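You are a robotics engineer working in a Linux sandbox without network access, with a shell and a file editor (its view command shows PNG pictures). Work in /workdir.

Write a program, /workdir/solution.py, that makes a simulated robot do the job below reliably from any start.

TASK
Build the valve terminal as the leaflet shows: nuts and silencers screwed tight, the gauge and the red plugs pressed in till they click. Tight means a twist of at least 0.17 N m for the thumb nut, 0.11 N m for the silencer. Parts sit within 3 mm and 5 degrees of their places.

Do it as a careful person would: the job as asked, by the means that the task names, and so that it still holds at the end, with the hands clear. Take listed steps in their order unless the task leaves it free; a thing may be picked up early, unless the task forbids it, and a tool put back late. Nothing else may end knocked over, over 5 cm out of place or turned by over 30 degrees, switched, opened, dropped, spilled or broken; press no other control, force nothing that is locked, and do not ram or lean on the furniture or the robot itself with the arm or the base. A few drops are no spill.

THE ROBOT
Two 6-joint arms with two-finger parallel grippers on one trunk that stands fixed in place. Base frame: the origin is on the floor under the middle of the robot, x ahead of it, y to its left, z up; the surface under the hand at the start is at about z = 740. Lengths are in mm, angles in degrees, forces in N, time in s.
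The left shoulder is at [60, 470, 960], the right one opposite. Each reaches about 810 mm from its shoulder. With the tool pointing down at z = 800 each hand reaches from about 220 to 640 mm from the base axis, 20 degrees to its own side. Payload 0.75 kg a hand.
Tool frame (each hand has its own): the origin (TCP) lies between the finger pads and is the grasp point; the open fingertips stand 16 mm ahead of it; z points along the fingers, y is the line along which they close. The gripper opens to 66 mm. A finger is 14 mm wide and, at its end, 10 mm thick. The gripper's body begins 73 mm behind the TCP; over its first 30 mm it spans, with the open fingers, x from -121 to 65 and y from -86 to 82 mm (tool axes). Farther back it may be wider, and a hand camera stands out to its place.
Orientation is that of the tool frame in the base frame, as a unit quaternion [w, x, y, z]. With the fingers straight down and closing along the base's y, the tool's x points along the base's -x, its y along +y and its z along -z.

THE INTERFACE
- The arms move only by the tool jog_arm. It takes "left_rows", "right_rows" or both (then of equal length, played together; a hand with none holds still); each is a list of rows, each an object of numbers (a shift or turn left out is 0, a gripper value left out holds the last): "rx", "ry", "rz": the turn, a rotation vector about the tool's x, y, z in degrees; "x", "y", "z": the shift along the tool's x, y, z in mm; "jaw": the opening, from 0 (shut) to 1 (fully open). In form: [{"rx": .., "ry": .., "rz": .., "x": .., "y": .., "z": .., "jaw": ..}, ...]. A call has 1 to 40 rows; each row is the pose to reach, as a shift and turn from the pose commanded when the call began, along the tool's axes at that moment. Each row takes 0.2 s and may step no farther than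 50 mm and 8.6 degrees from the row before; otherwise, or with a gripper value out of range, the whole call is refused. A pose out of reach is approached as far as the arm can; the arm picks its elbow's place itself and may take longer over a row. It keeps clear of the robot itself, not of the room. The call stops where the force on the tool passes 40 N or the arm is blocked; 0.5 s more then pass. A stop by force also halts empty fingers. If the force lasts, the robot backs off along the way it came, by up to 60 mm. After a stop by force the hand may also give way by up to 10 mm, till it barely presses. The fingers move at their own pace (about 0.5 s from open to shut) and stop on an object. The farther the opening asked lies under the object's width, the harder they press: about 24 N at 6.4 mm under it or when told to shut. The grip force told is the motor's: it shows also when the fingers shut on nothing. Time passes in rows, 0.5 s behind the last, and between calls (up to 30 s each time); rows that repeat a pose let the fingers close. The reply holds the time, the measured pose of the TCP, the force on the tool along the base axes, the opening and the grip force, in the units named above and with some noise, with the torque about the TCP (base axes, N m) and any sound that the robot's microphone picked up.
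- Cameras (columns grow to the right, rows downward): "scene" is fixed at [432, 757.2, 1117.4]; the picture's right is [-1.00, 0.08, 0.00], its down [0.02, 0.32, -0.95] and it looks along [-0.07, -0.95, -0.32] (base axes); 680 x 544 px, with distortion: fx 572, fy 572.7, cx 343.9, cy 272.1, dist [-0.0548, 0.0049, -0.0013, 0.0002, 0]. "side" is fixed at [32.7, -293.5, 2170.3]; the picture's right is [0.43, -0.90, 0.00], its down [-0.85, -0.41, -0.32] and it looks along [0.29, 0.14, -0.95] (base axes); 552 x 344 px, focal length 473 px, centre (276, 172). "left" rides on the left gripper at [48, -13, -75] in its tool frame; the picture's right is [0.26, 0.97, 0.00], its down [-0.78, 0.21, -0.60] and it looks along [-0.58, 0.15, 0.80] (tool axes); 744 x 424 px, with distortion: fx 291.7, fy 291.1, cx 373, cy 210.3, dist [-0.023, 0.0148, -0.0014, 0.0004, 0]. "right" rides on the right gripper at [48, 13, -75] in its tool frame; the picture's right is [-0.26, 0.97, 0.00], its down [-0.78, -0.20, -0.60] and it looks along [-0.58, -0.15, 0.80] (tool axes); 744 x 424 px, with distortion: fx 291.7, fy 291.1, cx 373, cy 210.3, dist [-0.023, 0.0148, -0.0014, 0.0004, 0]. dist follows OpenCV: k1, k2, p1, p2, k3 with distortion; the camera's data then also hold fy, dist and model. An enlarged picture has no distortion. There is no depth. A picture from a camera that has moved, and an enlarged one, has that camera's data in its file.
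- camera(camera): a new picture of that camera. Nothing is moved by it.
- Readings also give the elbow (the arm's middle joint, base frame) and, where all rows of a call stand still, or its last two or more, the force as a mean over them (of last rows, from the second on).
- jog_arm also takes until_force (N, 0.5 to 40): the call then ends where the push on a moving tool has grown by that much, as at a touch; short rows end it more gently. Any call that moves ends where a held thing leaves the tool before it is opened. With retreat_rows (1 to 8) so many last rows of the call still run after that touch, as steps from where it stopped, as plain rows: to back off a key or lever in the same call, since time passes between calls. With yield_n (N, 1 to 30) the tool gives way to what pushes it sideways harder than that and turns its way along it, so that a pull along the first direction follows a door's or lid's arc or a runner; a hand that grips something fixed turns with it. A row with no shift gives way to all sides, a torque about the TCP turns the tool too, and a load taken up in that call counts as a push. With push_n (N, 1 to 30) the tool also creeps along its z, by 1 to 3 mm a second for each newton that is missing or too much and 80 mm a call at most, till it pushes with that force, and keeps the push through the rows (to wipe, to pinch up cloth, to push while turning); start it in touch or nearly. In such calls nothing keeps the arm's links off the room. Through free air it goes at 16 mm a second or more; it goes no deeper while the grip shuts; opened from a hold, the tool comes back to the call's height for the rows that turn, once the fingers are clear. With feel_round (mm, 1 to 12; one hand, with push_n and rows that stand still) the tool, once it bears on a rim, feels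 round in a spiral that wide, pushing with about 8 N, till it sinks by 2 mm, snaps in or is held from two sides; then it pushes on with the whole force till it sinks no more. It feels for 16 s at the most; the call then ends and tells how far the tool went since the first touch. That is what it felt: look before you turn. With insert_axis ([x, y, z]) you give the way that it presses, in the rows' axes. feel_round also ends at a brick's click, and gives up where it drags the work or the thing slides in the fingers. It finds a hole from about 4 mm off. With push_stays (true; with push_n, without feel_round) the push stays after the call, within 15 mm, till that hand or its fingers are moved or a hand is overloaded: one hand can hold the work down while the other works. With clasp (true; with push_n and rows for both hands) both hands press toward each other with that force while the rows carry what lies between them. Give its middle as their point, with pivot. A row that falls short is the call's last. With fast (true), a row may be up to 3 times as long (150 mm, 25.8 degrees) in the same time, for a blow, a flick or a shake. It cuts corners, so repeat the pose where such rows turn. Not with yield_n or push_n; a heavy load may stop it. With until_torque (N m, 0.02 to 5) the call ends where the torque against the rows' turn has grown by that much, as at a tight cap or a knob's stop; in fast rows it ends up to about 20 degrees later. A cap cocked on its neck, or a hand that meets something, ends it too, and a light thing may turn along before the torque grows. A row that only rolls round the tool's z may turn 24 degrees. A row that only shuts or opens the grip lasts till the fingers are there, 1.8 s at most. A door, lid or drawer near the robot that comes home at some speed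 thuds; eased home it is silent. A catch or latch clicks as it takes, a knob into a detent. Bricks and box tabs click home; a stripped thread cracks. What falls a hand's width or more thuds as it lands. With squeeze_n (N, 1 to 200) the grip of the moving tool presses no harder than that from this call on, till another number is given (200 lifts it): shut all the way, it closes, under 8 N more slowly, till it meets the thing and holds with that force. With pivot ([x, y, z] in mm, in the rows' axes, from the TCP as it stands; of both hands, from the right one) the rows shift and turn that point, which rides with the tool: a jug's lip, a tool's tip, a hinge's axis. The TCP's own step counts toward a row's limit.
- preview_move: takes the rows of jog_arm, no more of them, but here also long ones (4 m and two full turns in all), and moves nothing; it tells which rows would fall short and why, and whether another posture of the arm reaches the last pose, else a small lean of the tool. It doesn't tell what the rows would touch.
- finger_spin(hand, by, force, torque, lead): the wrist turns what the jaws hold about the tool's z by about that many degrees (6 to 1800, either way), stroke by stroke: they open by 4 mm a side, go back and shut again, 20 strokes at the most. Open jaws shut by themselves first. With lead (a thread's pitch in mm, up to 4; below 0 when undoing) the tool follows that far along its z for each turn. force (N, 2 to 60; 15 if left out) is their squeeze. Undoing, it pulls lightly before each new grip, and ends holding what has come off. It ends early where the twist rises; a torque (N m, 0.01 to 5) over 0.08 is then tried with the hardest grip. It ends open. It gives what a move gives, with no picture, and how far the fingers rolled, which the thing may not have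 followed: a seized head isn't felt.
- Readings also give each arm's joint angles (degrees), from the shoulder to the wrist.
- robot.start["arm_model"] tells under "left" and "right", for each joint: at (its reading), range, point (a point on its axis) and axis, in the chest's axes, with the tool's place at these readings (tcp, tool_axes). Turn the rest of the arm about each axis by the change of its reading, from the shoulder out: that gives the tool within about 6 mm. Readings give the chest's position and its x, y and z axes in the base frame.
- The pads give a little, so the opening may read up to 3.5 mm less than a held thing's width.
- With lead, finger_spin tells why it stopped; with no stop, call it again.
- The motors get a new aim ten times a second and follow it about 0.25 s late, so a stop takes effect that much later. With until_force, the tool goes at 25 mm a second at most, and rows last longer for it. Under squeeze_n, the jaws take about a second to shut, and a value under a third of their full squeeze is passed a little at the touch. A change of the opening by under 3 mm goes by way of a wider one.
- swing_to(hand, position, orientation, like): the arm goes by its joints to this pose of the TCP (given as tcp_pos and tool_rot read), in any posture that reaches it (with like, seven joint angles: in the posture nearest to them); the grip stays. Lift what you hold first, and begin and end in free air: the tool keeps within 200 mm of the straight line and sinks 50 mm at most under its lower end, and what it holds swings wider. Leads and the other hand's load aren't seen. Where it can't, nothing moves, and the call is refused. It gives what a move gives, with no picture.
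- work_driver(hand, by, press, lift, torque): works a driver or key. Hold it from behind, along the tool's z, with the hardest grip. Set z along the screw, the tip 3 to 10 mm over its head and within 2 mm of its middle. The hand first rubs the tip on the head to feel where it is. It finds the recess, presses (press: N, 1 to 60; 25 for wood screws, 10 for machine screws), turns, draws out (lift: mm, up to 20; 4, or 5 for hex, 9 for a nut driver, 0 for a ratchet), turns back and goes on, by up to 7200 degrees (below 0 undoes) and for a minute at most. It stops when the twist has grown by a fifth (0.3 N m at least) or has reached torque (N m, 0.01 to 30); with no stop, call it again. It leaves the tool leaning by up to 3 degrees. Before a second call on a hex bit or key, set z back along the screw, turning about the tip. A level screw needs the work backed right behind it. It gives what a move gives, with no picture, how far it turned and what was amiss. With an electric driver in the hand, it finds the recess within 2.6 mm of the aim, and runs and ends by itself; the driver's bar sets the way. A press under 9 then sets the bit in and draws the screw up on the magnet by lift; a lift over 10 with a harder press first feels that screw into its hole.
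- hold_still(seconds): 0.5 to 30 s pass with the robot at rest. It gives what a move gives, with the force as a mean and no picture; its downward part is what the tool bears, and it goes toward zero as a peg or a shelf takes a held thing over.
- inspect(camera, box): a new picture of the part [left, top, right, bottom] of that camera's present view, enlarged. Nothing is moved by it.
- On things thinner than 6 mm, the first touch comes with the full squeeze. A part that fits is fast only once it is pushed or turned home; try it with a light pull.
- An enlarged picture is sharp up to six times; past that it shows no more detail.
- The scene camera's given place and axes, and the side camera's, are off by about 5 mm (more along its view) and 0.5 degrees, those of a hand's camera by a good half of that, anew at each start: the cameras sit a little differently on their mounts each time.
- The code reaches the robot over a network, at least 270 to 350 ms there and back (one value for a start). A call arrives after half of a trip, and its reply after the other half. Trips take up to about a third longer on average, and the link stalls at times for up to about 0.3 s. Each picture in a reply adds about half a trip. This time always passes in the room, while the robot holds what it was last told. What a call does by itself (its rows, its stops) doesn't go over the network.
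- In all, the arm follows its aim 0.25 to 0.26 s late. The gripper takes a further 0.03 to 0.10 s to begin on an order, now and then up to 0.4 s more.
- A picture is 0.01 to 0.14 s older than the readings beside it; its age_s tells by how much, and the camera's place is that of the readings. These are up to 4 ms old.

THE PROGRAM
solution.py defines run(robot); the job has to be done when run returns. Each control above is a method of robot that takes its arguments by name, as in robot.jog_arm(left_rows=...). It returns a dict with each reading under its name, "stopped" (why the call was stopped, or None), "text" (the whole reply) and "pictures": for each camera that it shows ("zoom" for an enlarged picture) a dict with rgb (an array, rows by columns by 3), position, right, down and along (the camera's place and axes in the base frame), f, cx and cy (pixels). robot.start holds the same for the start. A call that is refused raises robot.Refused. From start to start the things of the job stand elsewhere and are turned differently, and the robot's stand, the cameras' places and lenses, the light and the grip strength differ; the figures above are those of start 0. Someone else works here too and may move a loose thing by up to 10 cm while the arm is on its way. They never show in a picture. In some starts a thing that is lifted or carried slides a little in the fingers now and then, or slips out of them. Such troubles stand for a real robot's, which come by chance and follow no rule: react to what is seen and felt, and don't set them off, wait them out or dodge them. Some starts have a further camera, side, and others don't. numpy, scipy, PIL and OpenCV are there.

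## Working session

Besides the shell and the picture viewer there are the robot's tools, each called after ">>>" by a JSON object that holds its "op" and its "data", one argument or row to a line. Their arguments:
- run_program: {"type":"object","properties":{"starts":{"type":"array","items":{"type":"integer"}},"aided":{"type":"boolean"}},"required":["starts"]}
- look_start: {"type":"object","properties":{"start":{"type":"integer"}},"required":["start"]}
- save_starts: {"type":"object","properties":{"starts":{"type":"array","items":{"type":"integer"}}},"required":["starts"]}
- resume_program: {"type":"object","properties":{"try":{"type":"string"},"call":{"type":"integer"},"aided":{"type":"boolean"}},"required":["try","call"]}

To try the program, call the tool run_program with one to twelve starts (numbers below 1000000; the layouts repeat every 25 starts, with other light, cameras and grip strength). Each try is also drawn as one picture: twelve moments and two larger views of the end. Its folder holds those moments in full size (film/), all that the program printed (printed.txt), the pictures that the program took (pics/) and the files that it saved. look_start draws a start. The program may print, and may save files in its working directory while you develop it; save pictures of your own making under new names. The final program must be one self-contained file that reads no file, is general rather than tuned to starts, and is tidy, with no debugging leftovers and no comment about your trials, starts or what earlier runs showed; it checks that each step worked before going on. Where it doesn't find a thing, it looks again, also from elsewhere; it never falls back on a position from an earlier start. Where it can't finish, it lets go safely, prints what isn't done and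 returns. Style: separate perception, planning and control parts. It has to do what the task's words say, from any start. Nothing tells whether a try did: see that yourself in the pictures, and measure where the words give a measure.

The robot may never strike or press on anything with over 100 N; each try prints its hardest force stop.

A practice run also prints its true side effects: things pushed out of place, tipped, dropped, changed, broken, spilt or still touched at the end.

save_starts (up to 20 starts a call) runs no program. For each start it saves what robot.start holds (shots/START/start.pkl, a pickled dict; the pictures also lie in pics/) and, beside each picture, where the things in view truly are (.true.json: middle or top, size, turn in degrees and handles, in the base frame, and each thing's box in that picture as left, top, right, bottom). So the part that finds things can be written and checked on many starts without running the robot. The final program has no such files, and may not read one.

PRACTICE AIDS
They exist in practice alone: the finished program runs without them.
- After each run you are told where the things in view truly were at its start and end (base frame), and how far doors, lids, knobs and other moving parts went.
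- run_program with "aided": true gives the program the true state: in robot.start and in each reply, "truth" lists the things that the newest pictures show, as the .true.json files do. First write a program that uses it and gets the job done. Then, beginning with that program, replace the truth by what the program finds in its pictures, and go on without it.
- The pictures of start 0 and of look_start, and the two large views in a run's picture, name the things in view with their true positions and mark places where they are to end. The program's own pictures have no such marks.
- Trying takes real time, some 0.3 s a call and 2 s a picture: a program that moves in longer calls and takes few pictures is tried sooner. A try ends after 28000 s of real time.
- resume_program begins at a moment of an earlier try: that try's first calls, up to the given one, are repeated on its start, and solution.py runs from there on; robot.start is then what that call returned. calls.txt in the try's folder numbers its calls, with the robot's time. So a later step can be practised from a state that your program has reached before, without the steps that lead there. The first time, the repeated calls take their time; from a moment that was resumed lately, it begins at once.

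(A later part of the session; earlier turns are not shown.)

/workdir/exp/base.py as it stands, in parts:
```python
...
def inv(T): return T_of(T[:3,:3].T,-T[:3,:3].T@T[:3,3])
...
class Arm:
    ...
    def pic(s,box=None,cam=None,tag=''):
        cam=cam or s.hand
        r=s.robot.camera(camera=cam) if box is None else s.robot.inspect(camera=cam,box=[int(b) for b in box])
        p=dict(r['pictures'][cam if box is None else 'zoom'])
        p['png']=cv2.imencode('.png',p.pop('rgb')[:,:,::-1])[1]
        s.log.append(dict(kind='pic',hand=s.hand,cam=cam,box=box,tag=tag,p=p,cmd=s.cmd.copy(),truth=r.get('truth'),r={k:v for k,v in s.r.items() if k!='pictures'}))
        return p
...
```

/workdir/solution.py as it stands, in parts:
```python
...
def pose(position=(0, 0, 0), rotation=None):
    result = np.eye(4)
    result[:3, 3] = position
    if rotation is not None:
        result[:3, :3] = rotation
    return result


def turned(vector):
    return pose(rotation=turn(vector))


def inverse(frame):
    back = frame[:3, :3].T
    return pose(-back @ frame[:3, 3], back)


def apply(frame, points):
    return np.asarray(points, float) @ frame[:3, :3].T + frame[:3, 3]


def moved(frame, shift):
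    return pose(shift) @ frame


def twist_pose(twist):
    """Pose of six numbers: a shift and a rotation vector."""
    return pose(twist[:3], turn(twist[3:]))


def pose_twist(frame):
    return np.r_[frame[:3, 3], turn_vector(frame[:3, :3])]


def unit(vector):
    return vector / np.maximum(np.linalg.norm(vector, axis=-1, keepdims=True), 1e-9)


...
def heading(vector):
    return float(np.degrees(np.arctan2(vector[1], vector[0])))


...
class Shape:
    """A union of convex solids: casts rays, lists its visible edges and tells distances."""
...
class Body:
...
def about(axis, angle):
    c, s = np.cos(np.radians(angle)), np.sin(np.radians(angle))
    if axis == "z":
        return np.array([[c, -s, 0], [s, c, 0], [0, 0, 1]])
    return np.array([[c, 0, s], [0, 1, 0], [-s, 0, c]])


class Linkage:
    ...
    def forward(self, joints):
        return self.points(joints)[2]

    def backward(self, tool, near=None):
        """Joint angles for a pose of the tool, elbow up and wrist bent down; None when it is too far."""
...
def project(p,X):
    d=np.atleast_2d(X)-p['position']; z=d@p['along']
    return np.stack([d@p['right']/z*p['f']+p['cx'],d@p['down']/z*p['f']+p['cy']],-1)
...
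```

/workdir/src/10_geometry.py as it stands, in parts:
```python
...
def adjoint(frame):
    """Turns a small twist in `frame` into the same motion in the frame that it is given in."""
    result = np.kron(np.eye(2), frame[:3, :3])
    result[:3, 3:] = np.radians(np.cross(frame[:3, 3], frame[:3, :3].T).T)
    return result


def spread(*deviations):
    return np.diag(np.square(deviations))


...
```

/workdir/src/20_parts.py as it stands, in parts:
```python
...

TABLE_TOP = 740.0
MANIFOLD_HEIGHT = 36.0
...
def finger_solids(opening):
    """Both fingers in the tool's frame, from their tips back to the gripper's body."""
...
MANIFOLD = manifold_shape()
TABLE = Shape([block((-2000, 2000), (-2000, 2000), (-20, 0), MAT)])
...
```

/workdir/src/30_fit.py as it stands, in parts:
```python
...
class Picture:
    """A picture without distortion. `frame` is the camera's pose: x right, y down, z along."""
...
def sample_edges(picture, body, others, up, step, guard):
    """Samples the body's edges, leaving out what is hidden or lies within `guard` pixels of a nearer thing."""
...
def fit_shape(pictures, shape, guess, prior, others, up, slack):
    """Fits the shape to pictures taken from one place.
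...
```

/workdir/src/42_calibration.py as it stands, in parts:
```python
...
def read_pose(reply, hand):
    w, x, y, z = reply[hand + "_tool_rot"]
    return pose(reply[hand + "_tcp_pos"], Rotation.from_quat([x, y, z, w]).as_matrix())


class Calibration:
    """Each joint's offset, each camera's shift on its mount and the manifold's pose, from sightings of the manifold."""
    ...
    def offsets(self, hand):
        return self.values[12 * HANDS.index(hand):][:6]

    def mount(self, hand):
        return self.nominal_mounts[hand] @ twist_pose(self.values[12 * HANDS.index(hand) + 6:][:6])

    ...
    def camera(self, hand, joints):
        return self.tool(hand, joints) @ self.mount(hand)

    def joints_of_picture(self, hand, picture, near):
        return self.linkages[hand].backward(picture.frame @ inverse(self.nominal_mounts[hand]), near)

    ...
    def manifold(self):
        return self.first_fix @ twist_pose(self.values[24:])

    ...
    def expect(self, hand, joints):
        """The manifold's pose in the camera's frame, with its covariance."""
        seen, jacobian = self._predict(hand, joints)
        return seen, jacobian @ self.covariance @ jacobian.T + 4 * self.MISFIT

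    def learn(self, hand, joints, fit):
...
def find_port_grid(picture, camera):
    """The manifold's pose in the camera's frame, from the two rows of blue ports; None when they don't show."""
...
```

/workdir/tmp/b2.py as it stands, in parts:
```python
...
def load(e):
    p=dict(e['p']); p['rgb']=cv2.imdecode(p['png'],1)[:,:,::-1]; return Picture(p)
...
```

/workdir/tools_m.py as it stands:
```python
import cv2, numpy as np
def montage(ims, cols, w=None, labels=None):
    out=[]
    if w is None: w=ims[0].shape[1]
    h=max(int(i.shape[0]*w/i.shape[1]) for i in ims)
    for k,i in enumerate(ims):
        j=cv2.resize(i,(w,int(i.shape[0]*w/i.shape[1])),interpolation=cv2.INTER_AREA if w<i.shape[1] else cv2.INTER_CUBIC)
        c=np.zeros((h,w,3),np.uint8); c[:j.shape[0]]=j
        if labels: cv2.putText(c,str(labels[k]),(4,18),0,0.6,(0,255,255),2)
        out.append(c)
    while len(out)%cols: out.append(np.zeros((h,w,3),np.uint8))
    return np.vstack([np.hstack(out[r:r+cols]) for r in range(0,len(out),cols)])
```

```bash
cd /workdir && cat > src/60_arm.py <<'EOF'


# ======================================================================================
# Control: one arm, whose joints rest short of their aim by their friction
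# ======================================================================================

class Blocked(Exception):
    """A move was stopped short."""


def quaternion(rotation):
    x, y, z, w = Rotation.from_matrix(rotation).as_quat()
    return [float(w), float(x), float(y), float(z)]


class Arm:
    """`aim` is what the joints were last told, `joints` what they read, and `tool` is where the hand truly is."""

    RUN_UP = np.array([0.5, 0.8, 0.6, 1.0, 1.0, 1.0])

    def __init__(self, robot, hand, calibration):
        self.robot, self.hand, self.calibration = robot, hand, calibration
        self.linkage = calibration.linkages[hand]
        self._read(robot.start)
        self.aim = self.joints
        self.way = np.ones(6)
        self.lag_rising = np.array([-0.15, 0.0, -0.45, -0.25, -0.25, -0.25])
        self.lag_falling = np.array([0.15, 2.3, 0.85, 0.25, 0.25, 0.25])

    def _read(self, reply):
        self.reply = reply
        coarse = np.delete(reply[self.hand + "_joint angles"], 2)
        fine = self.linkage.backward(read_pose(reply, self.hand), coarse)
        self.joints = coarse if fine is None or np.abs(fine - coarse).max() > 1 else fine
        self.opening = reply[self.hand + "_gripper_width"]

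    @property
    def tool(self):
        return self.calibration.tool(self.hand, self.joints)

    def joints_for(self, tool):
        joints = self.linkage.backward(tool)
        if joints is None:
            raise Blocked("out of reach")
        return joints - self.calibration.offsets(self.hand)

    def _lag(self, way):
        return np.where(way > 0, self.lag_rising, self.lag_falling)

    def play(self, aims, jaw=None, **options):
        """Sends joint aims as rows, with more rows between those that lie far apart."""
        steps, last = [], self.aim
        for aim in aims:
            change = pose_twist(inverse(self.linkage.forward(last)) @ self.linkage.forward(aim))
            count = int(max(np.linalg.norm(change[:3]) / 42, np.linalg.norm(change[3:]) / 7.5,
                            np.abs(aim - last).max() / 8)) + 1
            steps += list(np.linspace(last, aim, count + 1)[1:])
            last = aim
        for first in range(0, len(steps), 40):
            back = inverse(self.linkage.forward(self.aim))
            rows = [dict(zip(("x", "y", "z", "rx", "ry", "rz"), pose_twist(back @ self.linkage.forward(aim)).tolist()))
                    for aim in steps[first:first + 40]]
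            if jaw is not None:
                rows[0]["jaw"] = float(np.clip(jaw / FULL_OPENING, 0, 1))
            self._read(self.robot.jog_arm(**{self.hand + "_rows": rows}, **options))
            self.aim = steps[first:first + 40][-1]
            if self.reply["stopped"]:
                self.aim = self.joints
                raise Blocked(self.reply["stopped"])

    def swing(self, joints):
        """Goes to these joint angles by the robot's own means, which also makes the aim known for sure."""
        tool = self.linkage.forward(joints)
        self._read(self.robot.swing_to(hand=self.hand, position=tool[:3, 3].tolist(),
                                       orientation=quaternion(tool[:3, :3]), like=np.insert(joints, 2, 0).tolist()))
        self.aim = joints

    def follow(self, path, jaw=None, rest=1):
        """Follows joint angles, each joint's aim leading it by its lag."""
        aims, turning_point = [], self.joints
        for joints in path:
            self.way = np.where((joints - turning_point) * self.way < -0.15, -self.way, self.way)
            turning_point = np.where((joints - turning_point) * self.way > 0, joints, turning_point)
            aims.append(joints - self._lag(self.way))
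        self.play(aims + aims[-1:] * rest, jaw)

    def line(self, tool, step=8.0):
        """Joint angles along the straight way to a pose."""
        begin = self.tool
        change = pose_twist(inverse(begin) @ tool)
        count = int(max(np.linalg.norm(change[:3]) / step, np.linalg.norm(change[3:]) / 5)) + 1
        return [self.joints_for(begin @ twist_pose(change * share)) for share in np.linspace(0, 1, count + 1)[1:]]

    def arrive(self, tool, tip, tolerance, tries=4):
        """Comes to the pose from a little above, as often as needed, so that all joints are ready to go on down.

        `tip` is the point, in the tool's frame, that is to be within `tolerance` of its place."""
        goal = self.joints_for(tool)
        onward = self.joints_for(moved(tool, -10 * Z)) - goal
        self.way = np.where(np.abs(onward) > 0.05, np.sign(onward), 1.0)
        self.way[1:3] = 1
        begin = goal - self.way * self.RUN_UP
        for _ in range(tries):
            lag = self._lag(self.way)
            self.play([begin - self._lag(-self.way)] * 2 + list(np.linspace(begin - lag, goal - lag, 4)))
            lag = self.joints - self.aim
            self.lag_rising = np.where(self.way > 0, lag, self.lag_rising)
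            self.lag_falling = np.where(self.way < 0, lag, self.lag_falling)
            miss = apply(self.tool, tip) - apply(tool, tip)
            note("arrive", miss, self.joints - goal)
            if np.linalg.norm(miss * [1, 1, 0.4]) < tolerance:
                break

    def grip(self, opening, **options):
        self.play([self.aim] * 2, opening, **options)

    def picture(self):
        """A new picture, and the joint angles at which it was taken."""
        picture = Picture(self.robot.camera(camera=self.hand)["pictures"][self.hand])
        joints = self.calibration.joints_of_picture(self.hand, picture, self.joints)
        if joints is not None and np.abs(joints - self.joints).max() < 1:
            self.joints = joints
        return picture

    def close_up(self, picture, points):
        """An enlarged picture of points given in the camera's frame."""
        pixels = picture.project(points)
        size = picture.size * np.clip(np.max(np.ptp(pixels, axis=0) / picture.size), 1 / 6, 1)
        corner = np.clip((pixels.min(0) + pixels.max(0) - size) / 2, 0, picture.size - size)
        box = np.r_[corner, corner + size].round().astype(int).tolist()
        return Picture(self.robot.inspect(camera=self.hand, box=box)["pictures"]["zoom"])
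EOF
sed -i 's/^TABLE_TOP = 740.0/FULL_OPENING = 66.0\nTABLE_TOP = 740.0/' src/20_parts.py
cat > exp/dev.py <<'EOF'


# ---- development only ----
import pickle, time, traceback
np.set_printoptions(precision=2, suppress=True, linewidth=200)
NOTES = []
CLOCK = [0, 0.0]
def note(*a):
    import io
    s = io.StringIO(); print('[%d %.0f]' % tuple(CLOCK), *[round(x, 2) if isinstance(x, float) else x for x in a], file=s); NOTES.append(s.getvalue())
def pack(reply):
    r = dict(reply)
    if r.get('pictures'):
        r['pictures'] = {k: {**{a: b for a, b in p.items() if a != 'rgb'}, 'png': cv2.imencode('.png', np.ascontiguousarray(p['rgb'][:, :, ::-1]))[1]} for k, p in r['pictures'].items()}
    return r
def unpack(reply):
    r = dict(reply)
    if r.get('pictures'):
        r['pictures'] = {k: {**p, 'rgb': cv2.imdecode(p['png'], 1)[:, :, ::-1]} for k, p in r['pictures'].items()}
    return r
class EndOfLog(BaseException): pass
class Recorder:
    """Logs calls; the first `upto` calls are answered from an old log."""
    def __init__(s, robot, old=None, upto=0):
        s.robot, s.old, s.upto = robot, old, upto
        s.start = unpack(old[0][2]) if old else robot.start
        s.Refused = robot.Refused if robot else ValueError
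        s.log = [('start', {}, pack(s.start))]
    def __getattr__(s, name):
        def call(**kw):
            n = len(s.log); CLOCK[0] = n
            if n <= s.upto:
                if n >= len(s.old): raise EndOfLog()
                if s.old[n][0] != name: note('REPLAY DIFFERS', n, name, s.old[n][0]); raise EndOfLog()
                s.log.append(s.old[n]); r = s.old[n][2]
                if isinstance(r, str): raise s.Refused(r)
                r = unpack(r)
            else:
                if s.robot is None: raise EndOfLog()
                try: r = getattr(s.robot, name)(**kw)
                except s.Refused as e:
                    s.log.append((name, kw, str(e))); note('REFUSED', name, e); raise
                s.log.append((name, kw, pack(r)))
            if 'time' in r: CLOCK[1] = r['time']
            extra = [l for l in r.get('text', '').split('\n') if l and not l.startswith(('time', 'left_', 'right_', 'chest', 'left joints allow', 'right joints allow', 'truth'))]
            if extra and name not in ('camera', 'inspect'): note('TEXT', name, ' | '.join(extra)[:400])
            return r
        return call
REPLAY = None
def dev_run(robot, job):
    old, upto = (pickle.load(open('/workdir/runs/%s/log.pkl' % REPLAY[0], 'rb')), REPLAY[1]) if REPLAY else (None, 0)
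    rec = Recorder(robot, old, upto)
    try: job(rec)
    except EndOfLog: pass
    except Exception: note(traceback.format_exc()); print(traceback.format_exc()[-600:])
    finally:
        if robot is not None:
            pickle.dump(rec.log, open('log.pkl', 'wb')); open('notes.txt', 'w').write(''.join(NOTES))
    return rec
EOF
cat > exp/x0.py <<'EOF'
DOWN = np.diag([-1., 1, -1])
def hand_pose(p, yaw=0, tilt=0): return pose(p, about('z', yaw) @ about('y', -tilt) @ DOWN)
def view_pose(C, hand, target, dist, yaw, tilt, v=100):
    T = hand_pose([0, 0, 0], yaw, tilt); cam = T @ C.mount(hand)
    ray = cam[:3, :3] @ unit(np.array([0, (v - 210) / 291, 1]))
    return moved(T, np.array(target) - dist * ray - cam[:3, 3])
def transit(A, T, jaw=None):
    q = A.joints_for(T); n = int(np.abs(q - A.joints).max() / 7) + 2
    s = np.linspace(0, 1, n + 1)[1:]
    A.follow([A.joints + (q - A.joints) * x for x in s], jaw, rest=2)
def fingers_body(A): return Body(Shape(finger_solids(A.opening)), inverse(A.calibration.mount(A.hand)))
def look_manifold(A, P=None, more=[], placed=[], extra=[]):
    C = A.calibration; P = P or A.picture(); cam = C.camera(A.hand, A.joints)
    if not any(s[0] == A.hand for s in C.sightings):
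        guess = find_port_grid(P, cam); prior, slack = spread(4, 4, 8, 5, 8, 2), 5
        if guess is None: note('no grid'); return None
    else:
        guess, prior = C.expect(A.hand, A.joints); slack = 2 * np.sqrt(prior[0, 0] + prior[1, 1])
    others = [fingers_body(A), Body(TABLE, guess @ pose([0, 0, -36]))] + [Body(s, guess @ f) for s, f in placed] + extra
    F = fit_shape([P] + more, MANIFOLD, guess, prior, others, cam[2, :3], slack)
    note('manifold', A.hand, F.support, F.samples, pose_twist(inverse(guess) @ F.frame))
    if F.support < 0.6: return None
    C.learn(A.hand, A.joints, F)
    return C.camera(A.hand, A.joints) @ F.frame
def park(A): transit(A, hand_pose([330, 420 if A.hand == 'left' else -420, 1030]))
def setup(robot, hands=('right', 'left')):
    C = Calibration(robot.start); arms = {h: Arm(robot, h, C) for h in HANDS}
    for h in HANDS:
        A = arms[h]; A.swing(A.joints_for(hand_pose([330, 420 if h == 'left' else -420, 1030])))
    for h in hands:
        A = arms[h]; sg = 1 if h == 'right' else -1
        for dist, yaw, tilt, v in ((300, 20, 0, 90), (240, 70, 10, 110), (230, -30, -10, 90), (230, 45, 30, 110), (200, 110, 0, 130)):
            M = C.manifold[:3, 3] + [-30, 0, 0] if C.first_fix is not None else [360, -90, 780]
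            for extra in range(0, 40, 5):
                T = view_pose(C, h, M, dist, yaw * sg, tilt, v)
                to = heading(np.array(M) - A.linkage.shoulder)
                T = pose(M) @ turned(about('z', to) @ [0, -extra, 0]) @ pose(-np.array(M)) @ T
                q = A.linkage.backward(T)
                if q is not None and q[2] > 35 and q[4] > 15: break
            transit(A, T, 66); look_manifold(A)
        park(A)
    note('cal', C.values.reshape(5, 6), np.sqrt(np.diag(C.covariance)).reshape(5, 6), pose_twist(C.manifold))
    return C, arms
EOF
cat > exp/x1.py <<'EOF'
def job(robot):
    C, arms = setup(robot)
    A = arms['right']; M = C.manifold
    for at, yaw in (((0, 56, 45), 90), ((0, -56, 45), 90), ((-10, -90, 80), 0), ((-27, -180, 40), 20), ((-47, 0, 50), 30)):
        T = M @ hand_pose(at, yaw)
        transit(A, moved(T, 40 * Z), 66); A.follow(A.line(T))
        note('coarse', A.tool[:3, 3] - T[:3, 3])
        A.arrive(T, [0, 0, 20], 0.0, 4)
        L = look_manifold(A)
        for k in range(3):
            g = A.joints_for(moved(T, -3 * (k + 1) * Z)); A.follow([g])
            note('down', apply(A.tool, [0, 0, 20]) - apply(moved(T, -3 * (k + 1) * Z), [0, 0, 20]), A.joints - g)
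        A.follow(A.line(moved(T, 50 * Z)))
def run(robot): dev_run(robot, job)
EOF
cat > mk <<'EOF'
#!/bin/bash
# mk exp/x1.py ... : builds a development solution.py
cd /workdir; cat src/[1-6]*.py exp/dev.py "$@" > solution.py; python3 -m py_compile solution.py
EOF
chmod +x mk; ./mk exp/x0.py exp/x1.py
```

```text
(no output)
```

>>> {"op": "run_program", "data": {
  "starts": [0,3],
  "aided": true
}}

```text
start 0: the program ran to its end; ended at 176 s after 79 calls; force stops 0; side effects: none; picture: runs/008_start0/film.png
truly, at the start (base frame, mm): solenoid valve middle [500.0, 168.0, 763.0], turned -135.0 degrees; solenoid valve middle [631.0, 228.0, 763.0], turned 145.0 degrees; blanking block middle [592.0, 78.0, 757.0], turned -179.0 degrees; solenoid valve middle [353.0, 120.0, 763.0], turned 177.0 degrees; solenoid valve middle [286.0, 188.0, 763.0], turned 26.0 degrees; clamp bar middle [512.0, -22.0, 745.0], turned -102.0 degrees; thumb nut middle [567.0, -186.0, 749.0], turned -127.0 degrees; silencer middle [462.0, -319.0, 762.0], turned -109.0 degrees; blanking plug middle [425.0, -581.0, 754.0], turned -32.0 degrees; thumb nut middle [491.0, -255.0, 749.0], turned -67.0 degrees; silencer middle [576.0, -253.0, 762.0], turned -167.0 degrees; blanking plug middle [290.0, -478.0, 754.0], turned -148.0 degrees; pressure gauge middle [464.0, -177.0, 757.0], turned 143.0 degrees
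truly, at the end (base frame, mm): solenoid valve middle [500.0, 168.0, 763.0], turned -135.0 degrees; solenoid valve middle [631.0, 228.0, 763.0], turned 145.0 degrees; blanking block middle [592.0, 78.0, 757.0], turned -179.0 degrees; solenoid valve middle [353.0, 120.0, 763.0], turned 177.0 degrees; solenoid valve middle [286.0, 188.0, 763.0], turned 26.0 degrees; clamp bar middle [512.0, -22.0, 745.0], turned -102.0 degrees; thumb nut middle [567.0, -186.0, 749.0], turned -127.0 degrees; silencer middle [462.0, -319.0, 762.0], turned -109.0 degrees; blanking plug middle [425.0, -581.0, 754.0], turned -32.0 degrees; thumb nut middle [491.0, -255.0, 749.0], turned -67.0 degrees; silencer middle [576.0, -253.0, 762.0], turned -167.0 degrees; blanking plug middle [290.0, -478.0, 754.0], turned -148.0 degrees; pressure gauge middle [464.0, -177.0, 757.0], turned 143.0 degrees; light sensor middle [554.0, 452.0, 770.0], turned -90.0 degrees; reflector middle [609.0, 452.0, 773.0], turned -90.0 degrees; side guide middle [637.0, 526.0, 749.0], turned 0.0 degrees

start 3: the program ran to its end; ended at 65 s after 24 calls; force stops 0; side effects: none; picture: runs/008_start3/film.png
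truly, at the start (base frame, mm): solenoid valve middle [446.0, 131.0, 763.0], turned -74.0 degrees; solenoid valve middle [506.0, -75.0, 763.0], turned 158.0 degrees; blanking block middle [645.0, 274.0, 757.0], turned 42.0 degrees; solenoid valve middle [491.0, 207.0, 763.0], turned -134.0 degrees; solenoid valve middle [372.0, 249.0, 763.0], turned -47.0 degrees; clamp bar middle [584.0, 68.0, 745.0], turned 116.0 degrees; thumb nut middle [568.0, -248.0, 749.0], turned -24.0 degrees; silencer middle [332.0, -307.0, 762.0], turned 151.0 degrees; blanking plug middle [374.0, -412.0, 754.0], turned -164.0 degrees; thumb nut middle [515.0, -208.0, 749.0], turned 102.0 degrees; silencer middle [731.0, -384.0, 762.0], turned 124.0 degrees; blanking plug middle [323.0, -80.0, 754.0], turned -92.0 degrees; pressure gauge middle [569.0, -97.0, 757.0], turned 69.0 degrees
truly, at the end (base frame, mm): solenoid valve middle [446.0, 131.0, 763.0], turned -74.0 degrees; solenoid valve middle [506.0, -75.0, 763.0], turned 158.0 degrees; blanking block middle [645.0, 274.0, 757.0], turned 42.0 degrees; solenoid valve middle [491.0, 207.0, 763.0], turned -134.0 degrees; solenoid valve middle [372.0, 249.0, 763.0], turned -47.0 degrees; clamp bar middle [584.0, 68.0, 745.0], turned 116.0 degrees; thumb nut middle [568.0, -248.0, 749.0], turned -24.0 degrees; silencer middle [332.0, -307.0, 762.0], turned 151.0 degrees; blanking plug middle [374.0, -412.0, 754.0], turned -164.0 degrees; thumb nut middle [515.0, -208.0, 749.0], turned 102.0 degrees; silencer middle [731.0, -384.0, 762.0], turned 124.0 degrees; blanking plug middle [323.0, -80.0, 754.0], turned -92.0 degrees; pressure gauge middle [569.0, -97.0, 757.0], turned 69.0 degrees; light sensor middle [604.0, 502.0, 770.0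], turned -90.0 degrees; reflector middle [659.0, 502.0, 773.0], turned -90.0 degrees
Traceback (most recent call last):
  File "solution.py", line 864, in dev_run
    try: job(rec)
         ~~~^^^^^
  File "solution.py", line 919, in job
    transit(A, moved(T, 40 * Z), 66); A.follow(A.line(T))
    ~~~~~~~^^^^^^^^^^^^^^^^^^^^^^^^^
  File "solution.py", line 878, in transit
    q = A.joints_for(T); n = int(np.abs(q - A.joints).max() / 7) + 2
  File "solution.py", line 724, in joints_for
    raise Blocked("out of reach")
<run_path>.Blocked: out of reach
```

```bash
cd /workdir && cat runs/008_start0/notes.txt; head -32 runs/008_start3/notes.txt
```

```text
[4 8] manifold right 0.99 1021 [ 0.02 -0.38  1.54  0.18 -0.06 -0.5 ]
[6 12] manifold right 0.97 1016 [-1.63 -2.8   0.34  0.18  0.17 -0.1 ]
[8 18] manifold right 0.99 919 [ 2.   -0.18  0.17  0.07  0.19  0.08]
[10 24] manifold right 0.83 1072 [-0.14 -0.79 -0.14  0.18  0.28  0.05]
[12 29] manifold right 0.99 940 [-0.18 -0.01  0.06 -0.   -0.11 -0.01]
[15 41] manifold left 0.99 995 [-0.04  1.59 10.12  0.6  -9.23  1.43]
[17 45] manifold left 0.99 956 [ 2.19  1.97  0.09 -0.01  0.11  0.05]
[19 50] manifold left 0.99 1018 [ 1.06  0.82 -0.4   0.26  0.1   0.  ]
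[21 56] manifold left 0.83 1008 [ 0.09 -0.82  0.37 -0.1   0.09 -0.01]
[23 61] manifold left 0.99 984 [-0.15  0.03 -0.01 -0.07  0.18 -0.05]
[24 68] cal [[ 3.1   0.61 -0.26 -6.18 -3.62 -1.08]
 [-1.56  0.36  3.25 -0.07  0.01  0.04]
 [ 0.45  0.27 -0.39 -0.89  0.29 -0.07]
 [-3.41 -0.19  1.33  0.09 -0.01  0.05]
 [ 3.04 -4.52  0.2  -0.02  0.02  0.58]] [[0.14 0.23 0.25 0.11 0.18 0.51]
 [0.6  0.67 1.07 0.14 0.21 0.25]
 [0.15 0.3  0.32 0.09 0.19 0.45]
 [0.62 0.65 0.98 0.14 0.21 0.25]
 [1.26 0.91 0.86 0.09 0.08 0.33]] [373.71 -87.49 776.2   -0.02   0.02  -0.68]
[26 76] coarse [-1.32 -2.31 -5.17]
[27 78] arrive [-2.26 -3.39 -5.88] [-0.07  0.46  0.33  0.13  0.24  0.15]
[28 80] arrive [0.61 1.67 1.21] [ 0.01 -0.13 -0.    0.11 -0.35 -0.25]
[29 82] arrive [ 0.68 -1.46 -0.87] [-0.09  0.01  0.15 -0.15 -0.02  0.07]
[30 84] arrive [-1.71 -0.2  -3.18] [ 0.13  0.3   0.08  0.01 -0.03  0.23]
[31 84] manifold right 0.98 922 [-1.41  0.58 -0.1  -0.08 -0.09  0.03]
[32 87] down [-1.57  0.16 -0.63] [ 0.15 -0.02  0.17 -0.02 -0.03  0.04]
[33 88] down [-0.23  1.09  1.36] [ 0.07 -0.15  0.01  0.04 -0.1  -0.07]
[34 89] down [0.89 1.22 3.26] [-0.01 -0.24 -0.21  0.02  0.09  0.02]
[37 96] coarse [1.9  0.15 2.7 ]
[38 98] arrive [1.93 1.45 2.71] [-0.02 -0.18 -0.3  -0.07  0.03 -0.28]
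[39 100] arrive [-0.87  0.43  1.81] [ 0.14 -0.23  0.01 -0.06  0.23  0.36]
[40 103] arrive [ 0.53 -0.25  0.19] [-0.16  0.08 -0.19  0.22  0.23 -0.42]
[41 105] arrive [ 0.48  0.36 -1.31] [-0.05  0.24 -0.13  0.08 -0.1  -0.07]
[42 105] manifold right 0.92 784 [ 0.33  0.36 -0.04 -0.01  0.    0.02]
[43 107] down [ 0.29  0.27 -0.37] [-0.04  0.02  0.05  0.1  -0.21 -0.16]
[44 108] down [-0.32  0.08  0.83] [-0.   -0.2   0.17  0.1  -0.11 -0.13]
[45 110] down [-0.95 -0.55  0.52] [-0.   -0.23  0.31  0.11 -0.1  -0.14]
[48 118] coarse [-1.52 -2.06  0.06]
[49 120] arrive [-0.78 -1.08  1.26] [ 0.01 -0.36  0.31 -0.1   0.    0.17]
[50 122] arrive [-0.19  0.33 -0.24] [ 0.09  0.01  0.04 -0.1  -0.09  0.02]
[51 125] arrive [-0.24  0.43 -1.35] [ 0.07  0.18  0.01 -0.   -0.15  0.05]
[52 127] arrive [ 0.87 -0.41 -0.34] [-0.08  0.16 -0.19 -0.1   0.15 -0.04]
[53 127] manifold right 0.98 959 [ 0.61 -0.27  0.54  0.11  0.07 -0.01]
[54 129] down [-0.55  0.07 -1.06] [-0.01 -0.08  0.38  0.16 -0.52  0.08]
[55 130] down [1.01 1.57 1.64] [-0.02 -0.21 -0.02  0.17 -0.32  0.08]
[56 132] down [-0.33 -1.23  0.25] [ 0.   -0.43  0.66 -0.22 -0.62  0.3 ]
[59 139] coarse [-0.16 -0.92  3.09]
[60 141] arrive [-0.41 -0.45  2.38] [-0.05 -0.57  0.29  0.07 -0.    0.05]
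[61 143] arrive [ 0.68  0.85 -1.44] [-0.05  0.31 -0.13  0.22 -0.25 -0.3 ]
[62 145] arrive [ 1.28 -0.14 -0.73] [-0.13  0.3  -0.31 -0.01  0.14  0.14]
[63 148] arrive [-0.97 -1.04  2.28] [-0.05 -0.72  0.57 -0.   -0.23 -0.14]
[64 148] manifold right 0.96 356 [ 0.44 -0.04 -0.06  0.11 -0.2   0.05]
[65 150] down [-1.93  0.31 -0.49] [ 0.23 -0.04  0.2  -0.01 -0.01  0.16]
[66 151] down [ 0.43 -0.24 -0.5 ] [-0.01  0.07  0.01 -0.14 -0.14 -0.21]
[67 152] down [ 0.48 -0.24 -0.31] [-0.05  0.1  -0.09 -0.06  0.03  0.5 ]
[70 160] coarse [-1.38  1.81 -1.58]
[71 162] arrive [-1.48  0.39 -3.18] [ 0.28  0.43 -0.07 -0.26 -0.04  0.61]
[72 164] arrive [-0.99  0.46  0.01] [ 0.04  0.14 -0.26  0.22  0.39 -0.22]
[73 166] arrive [ 1.15 -0.63  0.92] [-0.15 -0.16  0.09 -0.02 -0.08 -0.3 ]
[74 168] arrive [-0.96  0.07 -1.29] [ 0.11 -0.05  0.38 -0.02 -0.48  0.32]
[75 168] manifold right 0.94 929 [ 0.1  -0.37 -0.21 -0.04 -0.12 -0.03]
[76 170] down [-1.44  0.35 -1.32] [ 0.15  0.1   0.11  0.05 -0.12 -0.06]
[77 172] down [-0.37 -0.4  -0.62] [-0.    0.14 -0.11  0.03  0.23 -0.21]
[78 173] down [ 0.81  0.19 -0.12] [-0.02  0.06 -0.09 -0.13 -0.05  0.11]
[4 8] manifold right 0.95 920 [ 0.78  1.64  0.45  2.59 -1.43  0.72]
[6 12] manifold right 0.97 992 [ 4.27 -2.92 -0.46  0.11 -0.01 -0.17]
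[8 17] manifold right 0.99 914 [-1.42  4.91  0.34 -0.26  0.02  0.06]
[10 23] manifold right 0.83 1051 [-0.21 -1.91 -0.64  0.1   0.27 -0.04]
[12 28] manifold right 0.99 968 [ 0.09 -0.07 -0.27 -0.17  0.01 -0.01]
[15 39] manifold left 0.96 1002 [ 0.57  0.03  1.9   0.43 -1.81  0.1 ]
[17 43] manifold left 0.97 980 [ 1.84 -0.52 -0.12  0.3   0.1   0.05]
[19 48] manifold left 0.99 1018 [-2.84  2.24 -0.4  -0.03  0.    0.11]
[21 54] manifold left 0.88 996 [ 0.84 -0.13 -0.27  0.36 -0.01  0.08]
[23 59] manifold left 0.99 983 [ 0.26 -0.14  0.13  0.23  0.18  0.06]
[24 65] cal [[-1.45  0.33 -0.29  2.59  1.28 -3.21]
 [-2.86 -2.33  0.88 -0.18 -0.04  0.04]
 [-1.24 -0.12 -0.18  4.05 -0.17 -0.53]
 [ 1.64  2.14  4.53 -0.01  0.23  0.15]
 [-8.43 15.99  0.3  -0.   -0.09 -0.99]] [[0.1  0.31 0.33 0.09 0.19 0.42]
 [0.58 0.78 1.31 0.13 0.2  0.25]
 [0.11 0.27 0.31 0.09 0.19 0.38]
 [0.59 0.77 1.02 0.13 0.21 0.25]
 [0.94 0.85 0.89 0.09 0.08 0.25]] [425.75 -34.89 776.3   -0.    -0.09  -0.22]
[24 65] Traceback (most recent call last):
  File "solution.py", line 864, in dev_run
    try: job(rec)
         ~~~^^^^^
  File "solution.py", line 919, in job
    transit(A, moved(T, 40 * Z), 66); A.follow(A.line(T))
    ~~~~~~~^^^^^^^^^^^^^^^^^^^^^^^^^
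  File "solution.py", line 878, in transit
    q = A.joints_for(T); n = int(np.abs(q - A.joints).max() / 7) + 2
  File "solution.py", line 724, in joints_for
    raise Blocked("out of reach")
<run_path>.Blocked: out of reach
```

```bash
cd /workdir && cat >> exp/x0.py <<'EOF'
def draw(pic, bodies, others=[], up=np.array([0, -0.6, -0.8]), scale=1):
    im = cv2.resize(pic.rgb[:, :, ::-1], None, fx=scale, fy=scale, interpolation=cv2.INTER_CUBIC).copy()
    for i, b in enumerate(bodies):
        s = sample_edges(pic, b, bodies[:i] + bodies[i + 1:] + others, up, 3, 1)
        for p, c in zip(s.pixels, s.contrast):
            q = np.round((p + .5) * scale - .5).astype(int); im[q[1], q[0]] = (0, 255, 255) if np.linalg.norm(c) > 10 else (255, 0, 255)
    return im
def save(tag, pic, bodies, others=[]): cv2.imwrite('v%03d_%s.png' % (CLOCK[0], tag), draw(pic, bodies, others))
def look_part(A, name, frame):
    C = A.calibration; S = SHAPES[name]; P = A.picture(); cam = C.camera(A.hand, A.joints); g = inverse(cam) @ frame
    Zm = A.close_up(P, apply(g, S.middle + (S.corners - S.middle) * (1 + 12 / S.radius)))
    others = [fingers_body(A), Body(TABLE, inverse(cam) @ pose([0, 0, TABLE_TOP]))]
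    F = fit_shape([Zm], S, g, spread(5, 5, 1.5, .4, .4, 3), others, cam[2, :3], 10)
    note('part', name, F.support, F.samples, pose_twist(inverse(g) @ F.frame)); save('part', Zm, [Body(S, F.frame)], others)
    return cam @ F.frame
def look_held(A, name, held, manifold=False, placed=[]):
    C = A.calibration; S = SHAPES[name]; P = A.picture(); cam = C.camera(A.hand, A.joints); g = inverse(C.mount(A.hand)) @ held
    Zm = A.close_up(P, apply(g, S.middle + (S.corners - S.middle) * (1 + 15 / S.radius)))
    others = [fingers_body(A), Body(TABLE, inverse(cam) @ pose([0, 0, TABLE_TOP]))]
    Ad = adjoint(inverse(held)); L = None
    if manifold:
        L = look_manifold(A, P, [Zm], placed, [Body(S, g)]); cam = C.camera(A.hand, A.joints); g = inverse(C.mount(A.hand)) @ held
    M = Body(MANIFOLD, inverse(cam) @ (C.manifold if L is None else L))
    F = fit_shape([Zm, P], S, g, Ad @ spread(2, 1, 2, 1, 4, 1.5) @ Ad.T, others + [M], cam[2, :3], 3)
    new = C.mount(A.hand) @ F.frame
    note('held', name, F.support, F.samples, pose_twist(inverse(g) @ F.frame), 'in tool', new[:3, 3], new[:3, 2], 'sd', np.sqrt(np.diag(np.linalg.inv(F.information + np.linalg.inv(Ad @ spread(2, 1, 2, 1, 4, 1.5) @ Ad.T)))))
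    save('held', Zm, [Body(S, F.frame), M], others)
    return new, L
def pick(A, name, frame, z, yaw, width, tilt=0, dx=0):
    def grasp(fr): return hand_pose(apply(fr, [dx, 0, z]), yaw if np.isscalar(yaw) else heading(fr[:, 0]) + yaw[0], tilt)
    T = grasp(frame); transit(A, moved(T @ pose([0, 0, -50]), 70 * Z), 66); A.follow(A.line(T @ pose([0, 0, -60])))
    frame = look_part(A, name, frame); T = grasp(frame)
    A.follow(A.line(T @ pose([0, 0, -40])), min(66, width + 24)); A.arrive(T @ pose([0, 0, -35]), [0, 0, 0], 1.5, 3)
    A.follow(A.line(T, 4)); note('at grasp', A.tool[:3, 3] - T[:3, 3])
    A.grip(0); held = inverse(A.tool) @ frame
    note('gripped', A.opening, A.reply[A.hand + '_finger_force'], held[:3, 3])
    A.follow(A.line(moved(A.tool, 50 * Z), 6)); note('lifted', A.opening)
    return held
def state(A, tag, held, goal):
    note(tag, pose_twist(inverse(goal) @ A.tool @ held), 'F', A.reply[A.hand + '_force'], A.reply[A.hand + '_wrist_torque'], 'w', A.opening, 'lag', A.joints - A.aim)
def hover(A, name, held, seat, height, placed=[], off=(0, 0, 0)):
    C = A.calibration
    T = moved(C.manifold @ seat @ inverse(held), (height + 8) * Z)
    transit(A, moved(A.tool, (880 - min(880, A.tool[2, 3])) * Z)); transit(A, moved(T, (890 - T[2, 3]) * Z)); A.follow(A.line(T))
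    held, L = look_held(A, name, held, True, placed)
    if L is None: L = C.manifold
    T = moved(L @ seat @ inverse(held), height * Z + off)
    A.arrive(T, held[:3, 3], 0.8, 4)
    state(A, 'hover', held, L @ seat)
    return held, L @ seat
def builtin(A, rows=3, **kw):
    A._read(A.robot.jog_arm(**{A.hand + '_rows': [{}] * rows}, **kw))
def leave(A, opening):
    A._read(A.robot.jog_arm(**{A.hand + '_rows': [{'jaw': opening / 66}] * 3 + [{'z': -8. * k} for k in range(1, 9)]}))
    A.swing(A.joints_for(moved(A.tool, 15 * Z)))
EOF
cat > exp/x2.py <<'EOF'
def job(robot):
    C, arms = setup(robot)
    A = arms['right']
    for name, at, z, w, seat, height in (('red plug', (290, -478), 26, 12, (-47, 0, 1.2), 11), ('silencer', (462, -319), 24, 20, (12, -140, -7.6), 10),
                                         ('gauge', (464, -177), 30, 36, (-27, -180, -8), 10), ('thumb nut', (491, -255), 19, 24, (-10, -90, 40), 16)):
        held = pick(A, name, pose([*at, 740]), z, 10, w)
        held, _ = look_held(A, name, held)
        held, goal = hover(A, name, held, pose(seat), height)
        builtin(A, push_n=12, feel_round=3); state(A, 'felt', held, goal)
        held, _ = look_held(A, name, held, True); state(A, 'seen', held, goal)
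        if name in ('red plug', 'gauge'):
            builtin(A, 15, push_n=25); state(A, 'pushed', held, goal)
        else:
            for k in range(2):
                A._read(robot.finger_spin(hand='right', by=1080, lead=1.0, torque=0.25)); state(A, 'spun', held, goal)
        look_held(A, name, held, True)
        leave(A, w + 16)
def run(robot): dev_run(robot, job)
EOF
./mk exp/x0.py exp/x2.py
```

```text
(no output)
```

>>> {"op": "run_program", "data": {
  "starts": [0],
  "aided": true
}}

```text
start 0: the program ran to its end; ended at 131 s after 54 calls; force stops 1, the hardest at 40 N; side effects: none; picture: runs/009_start0/film.png
truly, at the start (base frame, mm): solenoid valve middle [500.0, 168.0, 763.0], turned -135.0 degrees; solenoid valve middle [631.0, 228.0, 763.0], turned 145.0 degrees; blanking block middle [592.0, 78.0, 757.0], turned -179.0 degrees; solenoid valve middle [353.0, 120.0, 763.0], turned 177.0 degrees; solenoid valve middle [286.0, 188.0, 763.0], turned 26.0 degrees; clamp bar middle [512.0, -22.0, 745.0], turned -102.0 degrees; thumb nut middle [567.0, -186.0, 749.0], turned -127.0 degrees; silencer middle [462.0, -319.0, 762.0], turned -109.0 degrees; blanking plug middle [425.0, -581.0, 754.0], turned -32.0 degrees; thumb nut middle [491.0, -255.0, 749.0], turned -67.0 degrees; silencer middle [576.0, -253.0, 762.0], turned -167.0 degrees; blanking plug middle [290.0, -478.0, 754.0], turned -148.0 degrees; pressure gauge middle [464.0, -177.0, 757.0], turned 143.0 degrees
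truly, at the end (base frame, mm): solenoid valve middle [500.0, 168.0, 763.0], turned -135.0 degrees; solenoid valve middle [631.0, 228.0, 763.0], turned 145.0 degrees; blanking block middle [592.0, 78.0, 757.0], turned -179.0 degrees; solenoid valve middle [353.0, 120.0, 763.0], turned 177.0 degrees; solenoid valve middle [286.0, 188.0, 763.0], turned 26.0 degrees; clamp bar middle [512.0, -22.0, 745.0], turned -102.0 degrees; thumb nut middle [567.0, -186.0, 749.0], turned -127.0 degrees; silencer middle [462.0, -319.0, 762.0], turned -109.0 degrees; blanking plug middle [425.0, -581.0, 754.0], turned -32.0 degrees; thumb nut middle [491.0, -255.0, 749.0], turned -67.0 degrees; silencer middle [576.0, -253.0, 762.0], turned -167.0 degrees; blanking plug middle [327.0, -88.0, 791.0], turned -148.0 degrees; pressure gauge middle [464.0, -177.0, 757.0], turned 143.0 degrees; light sensor middle [554.0, 452.0, 770.0], turned -90.0 degrees; reflector middle [609.0, 452.0, 773.0], turned -90.0 degrees; leaflet middle [773.0, -149.0, 873.0], turned -101.0 degrees
^^^^^^^^^^^^^^^^^^^^^^^^
  File "solution.py", line 880, in transit
    A.follow([A.joints + (q - A.joints) * x for x in s], jaw, rest=2)
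    ~~~~~~~~^^^^^^^^^^^^^^^^^^^^^^^^^^^^^^^^^^^^^^^^^^^^^^^^^^^^^^^^^
  File "solution.py", line 765, in follow
    self.play(aims + aims[-1:] * rest, jaw)
    ~~~~~~~~~^^^^^^^^^^^^^^^^^^^^^^^^^^^^^^
  File "solution.py", line 749, in play
    raise Blocked(self.reply["stopped"])
<run_path>.Blocked: stopped in row 6 (right hand): the force on the tool passed its limit at 40 N (the readings are from after the stop); the commanded pose is now the measured one
```

```bash
cd /workdir && tail -n +20 runs/009_start0/notes.txt | grep -v arrive; ls runs/009_start0
```

```text
[28 74] part red plug 0.75 397 [ 0.56  0.34  0.88  0.   -0.08  0.01]
[33 87] at grasp [-1.07 -0.56  1.13]
[34 88] gripped 11.2 24.7 [-1.34 -0.5  27.02]
[35 91] lifted 11.2
[37 91] held red plug 0.64 370 [ 1.39  0.51 -2.79 -0.99  1.53  0.01] in tool [-2.8  -0.26 29.81] [-0.03  0.02 -1.  ] sd [0.36 0.17 0.7  0.47 0.61 1.46]
[42 102] manifold right 0.91 1112 [ 0.64  0.2   0.79  0.08 -0.25 -0.01]
[42 102] held red plug 0.76 373 [ 0.03 -0.28 -0.45  0.1   1.44 -0.09] in tool [-2.77 -0.54 30.25] [-0.05  0.01 -1.  ] sd [0.32 0.15 0.48 0.4  0.55 1.44]
[45 111] hover [ 0.56  0.13 10.92 -0.01 -0.04 -0.08] F [2.6, 3.0, 5.3] [-0.32, 0.13, 0.07] w 11.2 lag [-0.15  0.27 -0.15 -0.04  0.29 -0.19]
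[46 114] TEXT jog_arm the right tool went since the first touch: [0.7, -0.3, -0.9] | heard: snap | stopped in row 3 (right hand): it sank and bears again, or is held from two sides; the commanded pose is now the measured one
[46 114] felt [ 2.47 -0.15 -3.83  0.   -0.14 -0.05] F [-1.6, -1.8, -1.0] [0.25, -0.15, 0.08] w 11.2 lag [-0.34  1.97  0.16 -0.19 -1.78 -0.25]
[48 114] manifold right 0.87 1039 [-0.1  -0.14 -0.18 -0.01 -0.23 -0.  ]
[48 114] held red plug 0.76 285 [ 1.66  0.   -1.44 -0.38 -0.55  0.06] in tool [-4.33 -0.85 31.78] [-0.04  0.02 -1.  ] sd [1.13 0.32 0.8  0.74 1.49 1.44]
[48 114] seen [ 3.9  -0.14 -4.98 -0.28 -0.72 -0.03] F [-1.6, -1.8, -1.0] [0.25, -0.15, 0.08] w 11.2 lag [-0.33  1.92  0.23 -0.15 -1.88 -0.23]
[49 121] pushed [ 6.64  0.52 -7.66 -0.09 -1.13 -0.  ] F [-12.7, -17.3, 28.5] [-0.53, 0.22, 0.06] w 11.2 lag [-0.45  2.31  0.16 -0.48 -2.59 -0.16]
[51 121] manifold right 0.84 1065 [ 0.58  0.08 -0.39 -0.03 -0.14 -0.01]
[51 121] held red plug 0.63 291 [ 0.78 -0.14  0.63  0.43 -0.43  0.08] in tool [-5.1  -1.11 31.17] [-0.03  0.01 -1.  ] sd [1.22 0.38 0.89 0.86 1.56 1.45]
[52 127] TEXT jog_arm heard: pop
[54 130] TEXT jog_arm stops so far: 1, the hardest at 40 N | stopped in row 6 (right hand): the force on the tool passed its limit at 40 N (the readings are from after the stop); the commanded pose is now the measured one
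[54 130] Traceback (most recent call last):
  File "solution.py", line 864, in dev_run
    try: job(rec)
         ~~~^^^^^
  File "solution.py", line 974, in job
    held = pick(A, name, pose([*at, 740]), z, 10, w)
  File "solution.py", line 944, in pick
    T = grasp(frame); transit(A, moved(T @ pose([0, 0, -50]), 70 * Z), 66); A.follow(A.line(T @ pose([0, 0, -60])))
                      ~~~~~~~^^^^^^^^^^^^^^^^^^^^^^^^^^^^^^^^^^^^^^^^^^^^^
  File "solution.py", line 880, in transit
    A.follow([A.joints + (q - A.joints) * x for x in s], jaw, rest=2)
    ~~~~~~~~^^^^^^^^^^^^^^^^^^^^^^^^^^^^^^^^^^^^^^^^^^^^^^^^^^^^^^^^^
  File "solution.py", line 765, in follow
    self.play(aims + aims[-1:] * rest, jaw)
    ~~~~~~~~~^^^^^^^^^^^^^^^^^^^^^^^^^^^^^^
  File "solution.py", line 749, in play
    raise Blocked(self.reply["stopped"])
<run_path>.Blocked: stopped in row 6 (right hand): the force on the tool passed its limit at 40 N (the readings are from after the stop); the commanded pose is now the measured one

calls.txt
film
film.png
log.pkl
notes.txt
pics
printed.txt
solution.py
v028_part.png
v037_held.png
v042_held.png
v048_held.png
v051_held.png
```

```bash
cd /workdir && cat > mont <<'EOF'
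#!/bin/bash
# mont cols width files...
cd /workdir; ./py - "$@" <<'EOP'
import sys,cv2,os
from tools_m import montage
f=sys.argv[3:]
cv2.imwrite('tmp/a.png',montage([cv2.imread(x) for x in f],int(sys.argv[1]),int(sys.argv[2]),[os.path.basename(x)[:-4] for x in f]))
EOP
EOF
chmod +x mont; ./mont 2 744 runs/009_start0/v*.png runs/009_start0/pics/$(ls runs/009_start0/pics | grep right.png | tail -1); tail -8 runs/009_start0/calls.txt | cut -c1-300
```

```text
47 114.3 s camera
48 115.0 s inspect
49 120.7 s jog_arm
50 121.1 s camera
51 121.7 s inspect
52 127.3 s jog_arm
53 128.4 s swing_to
54 130.3 s jog_arm
```

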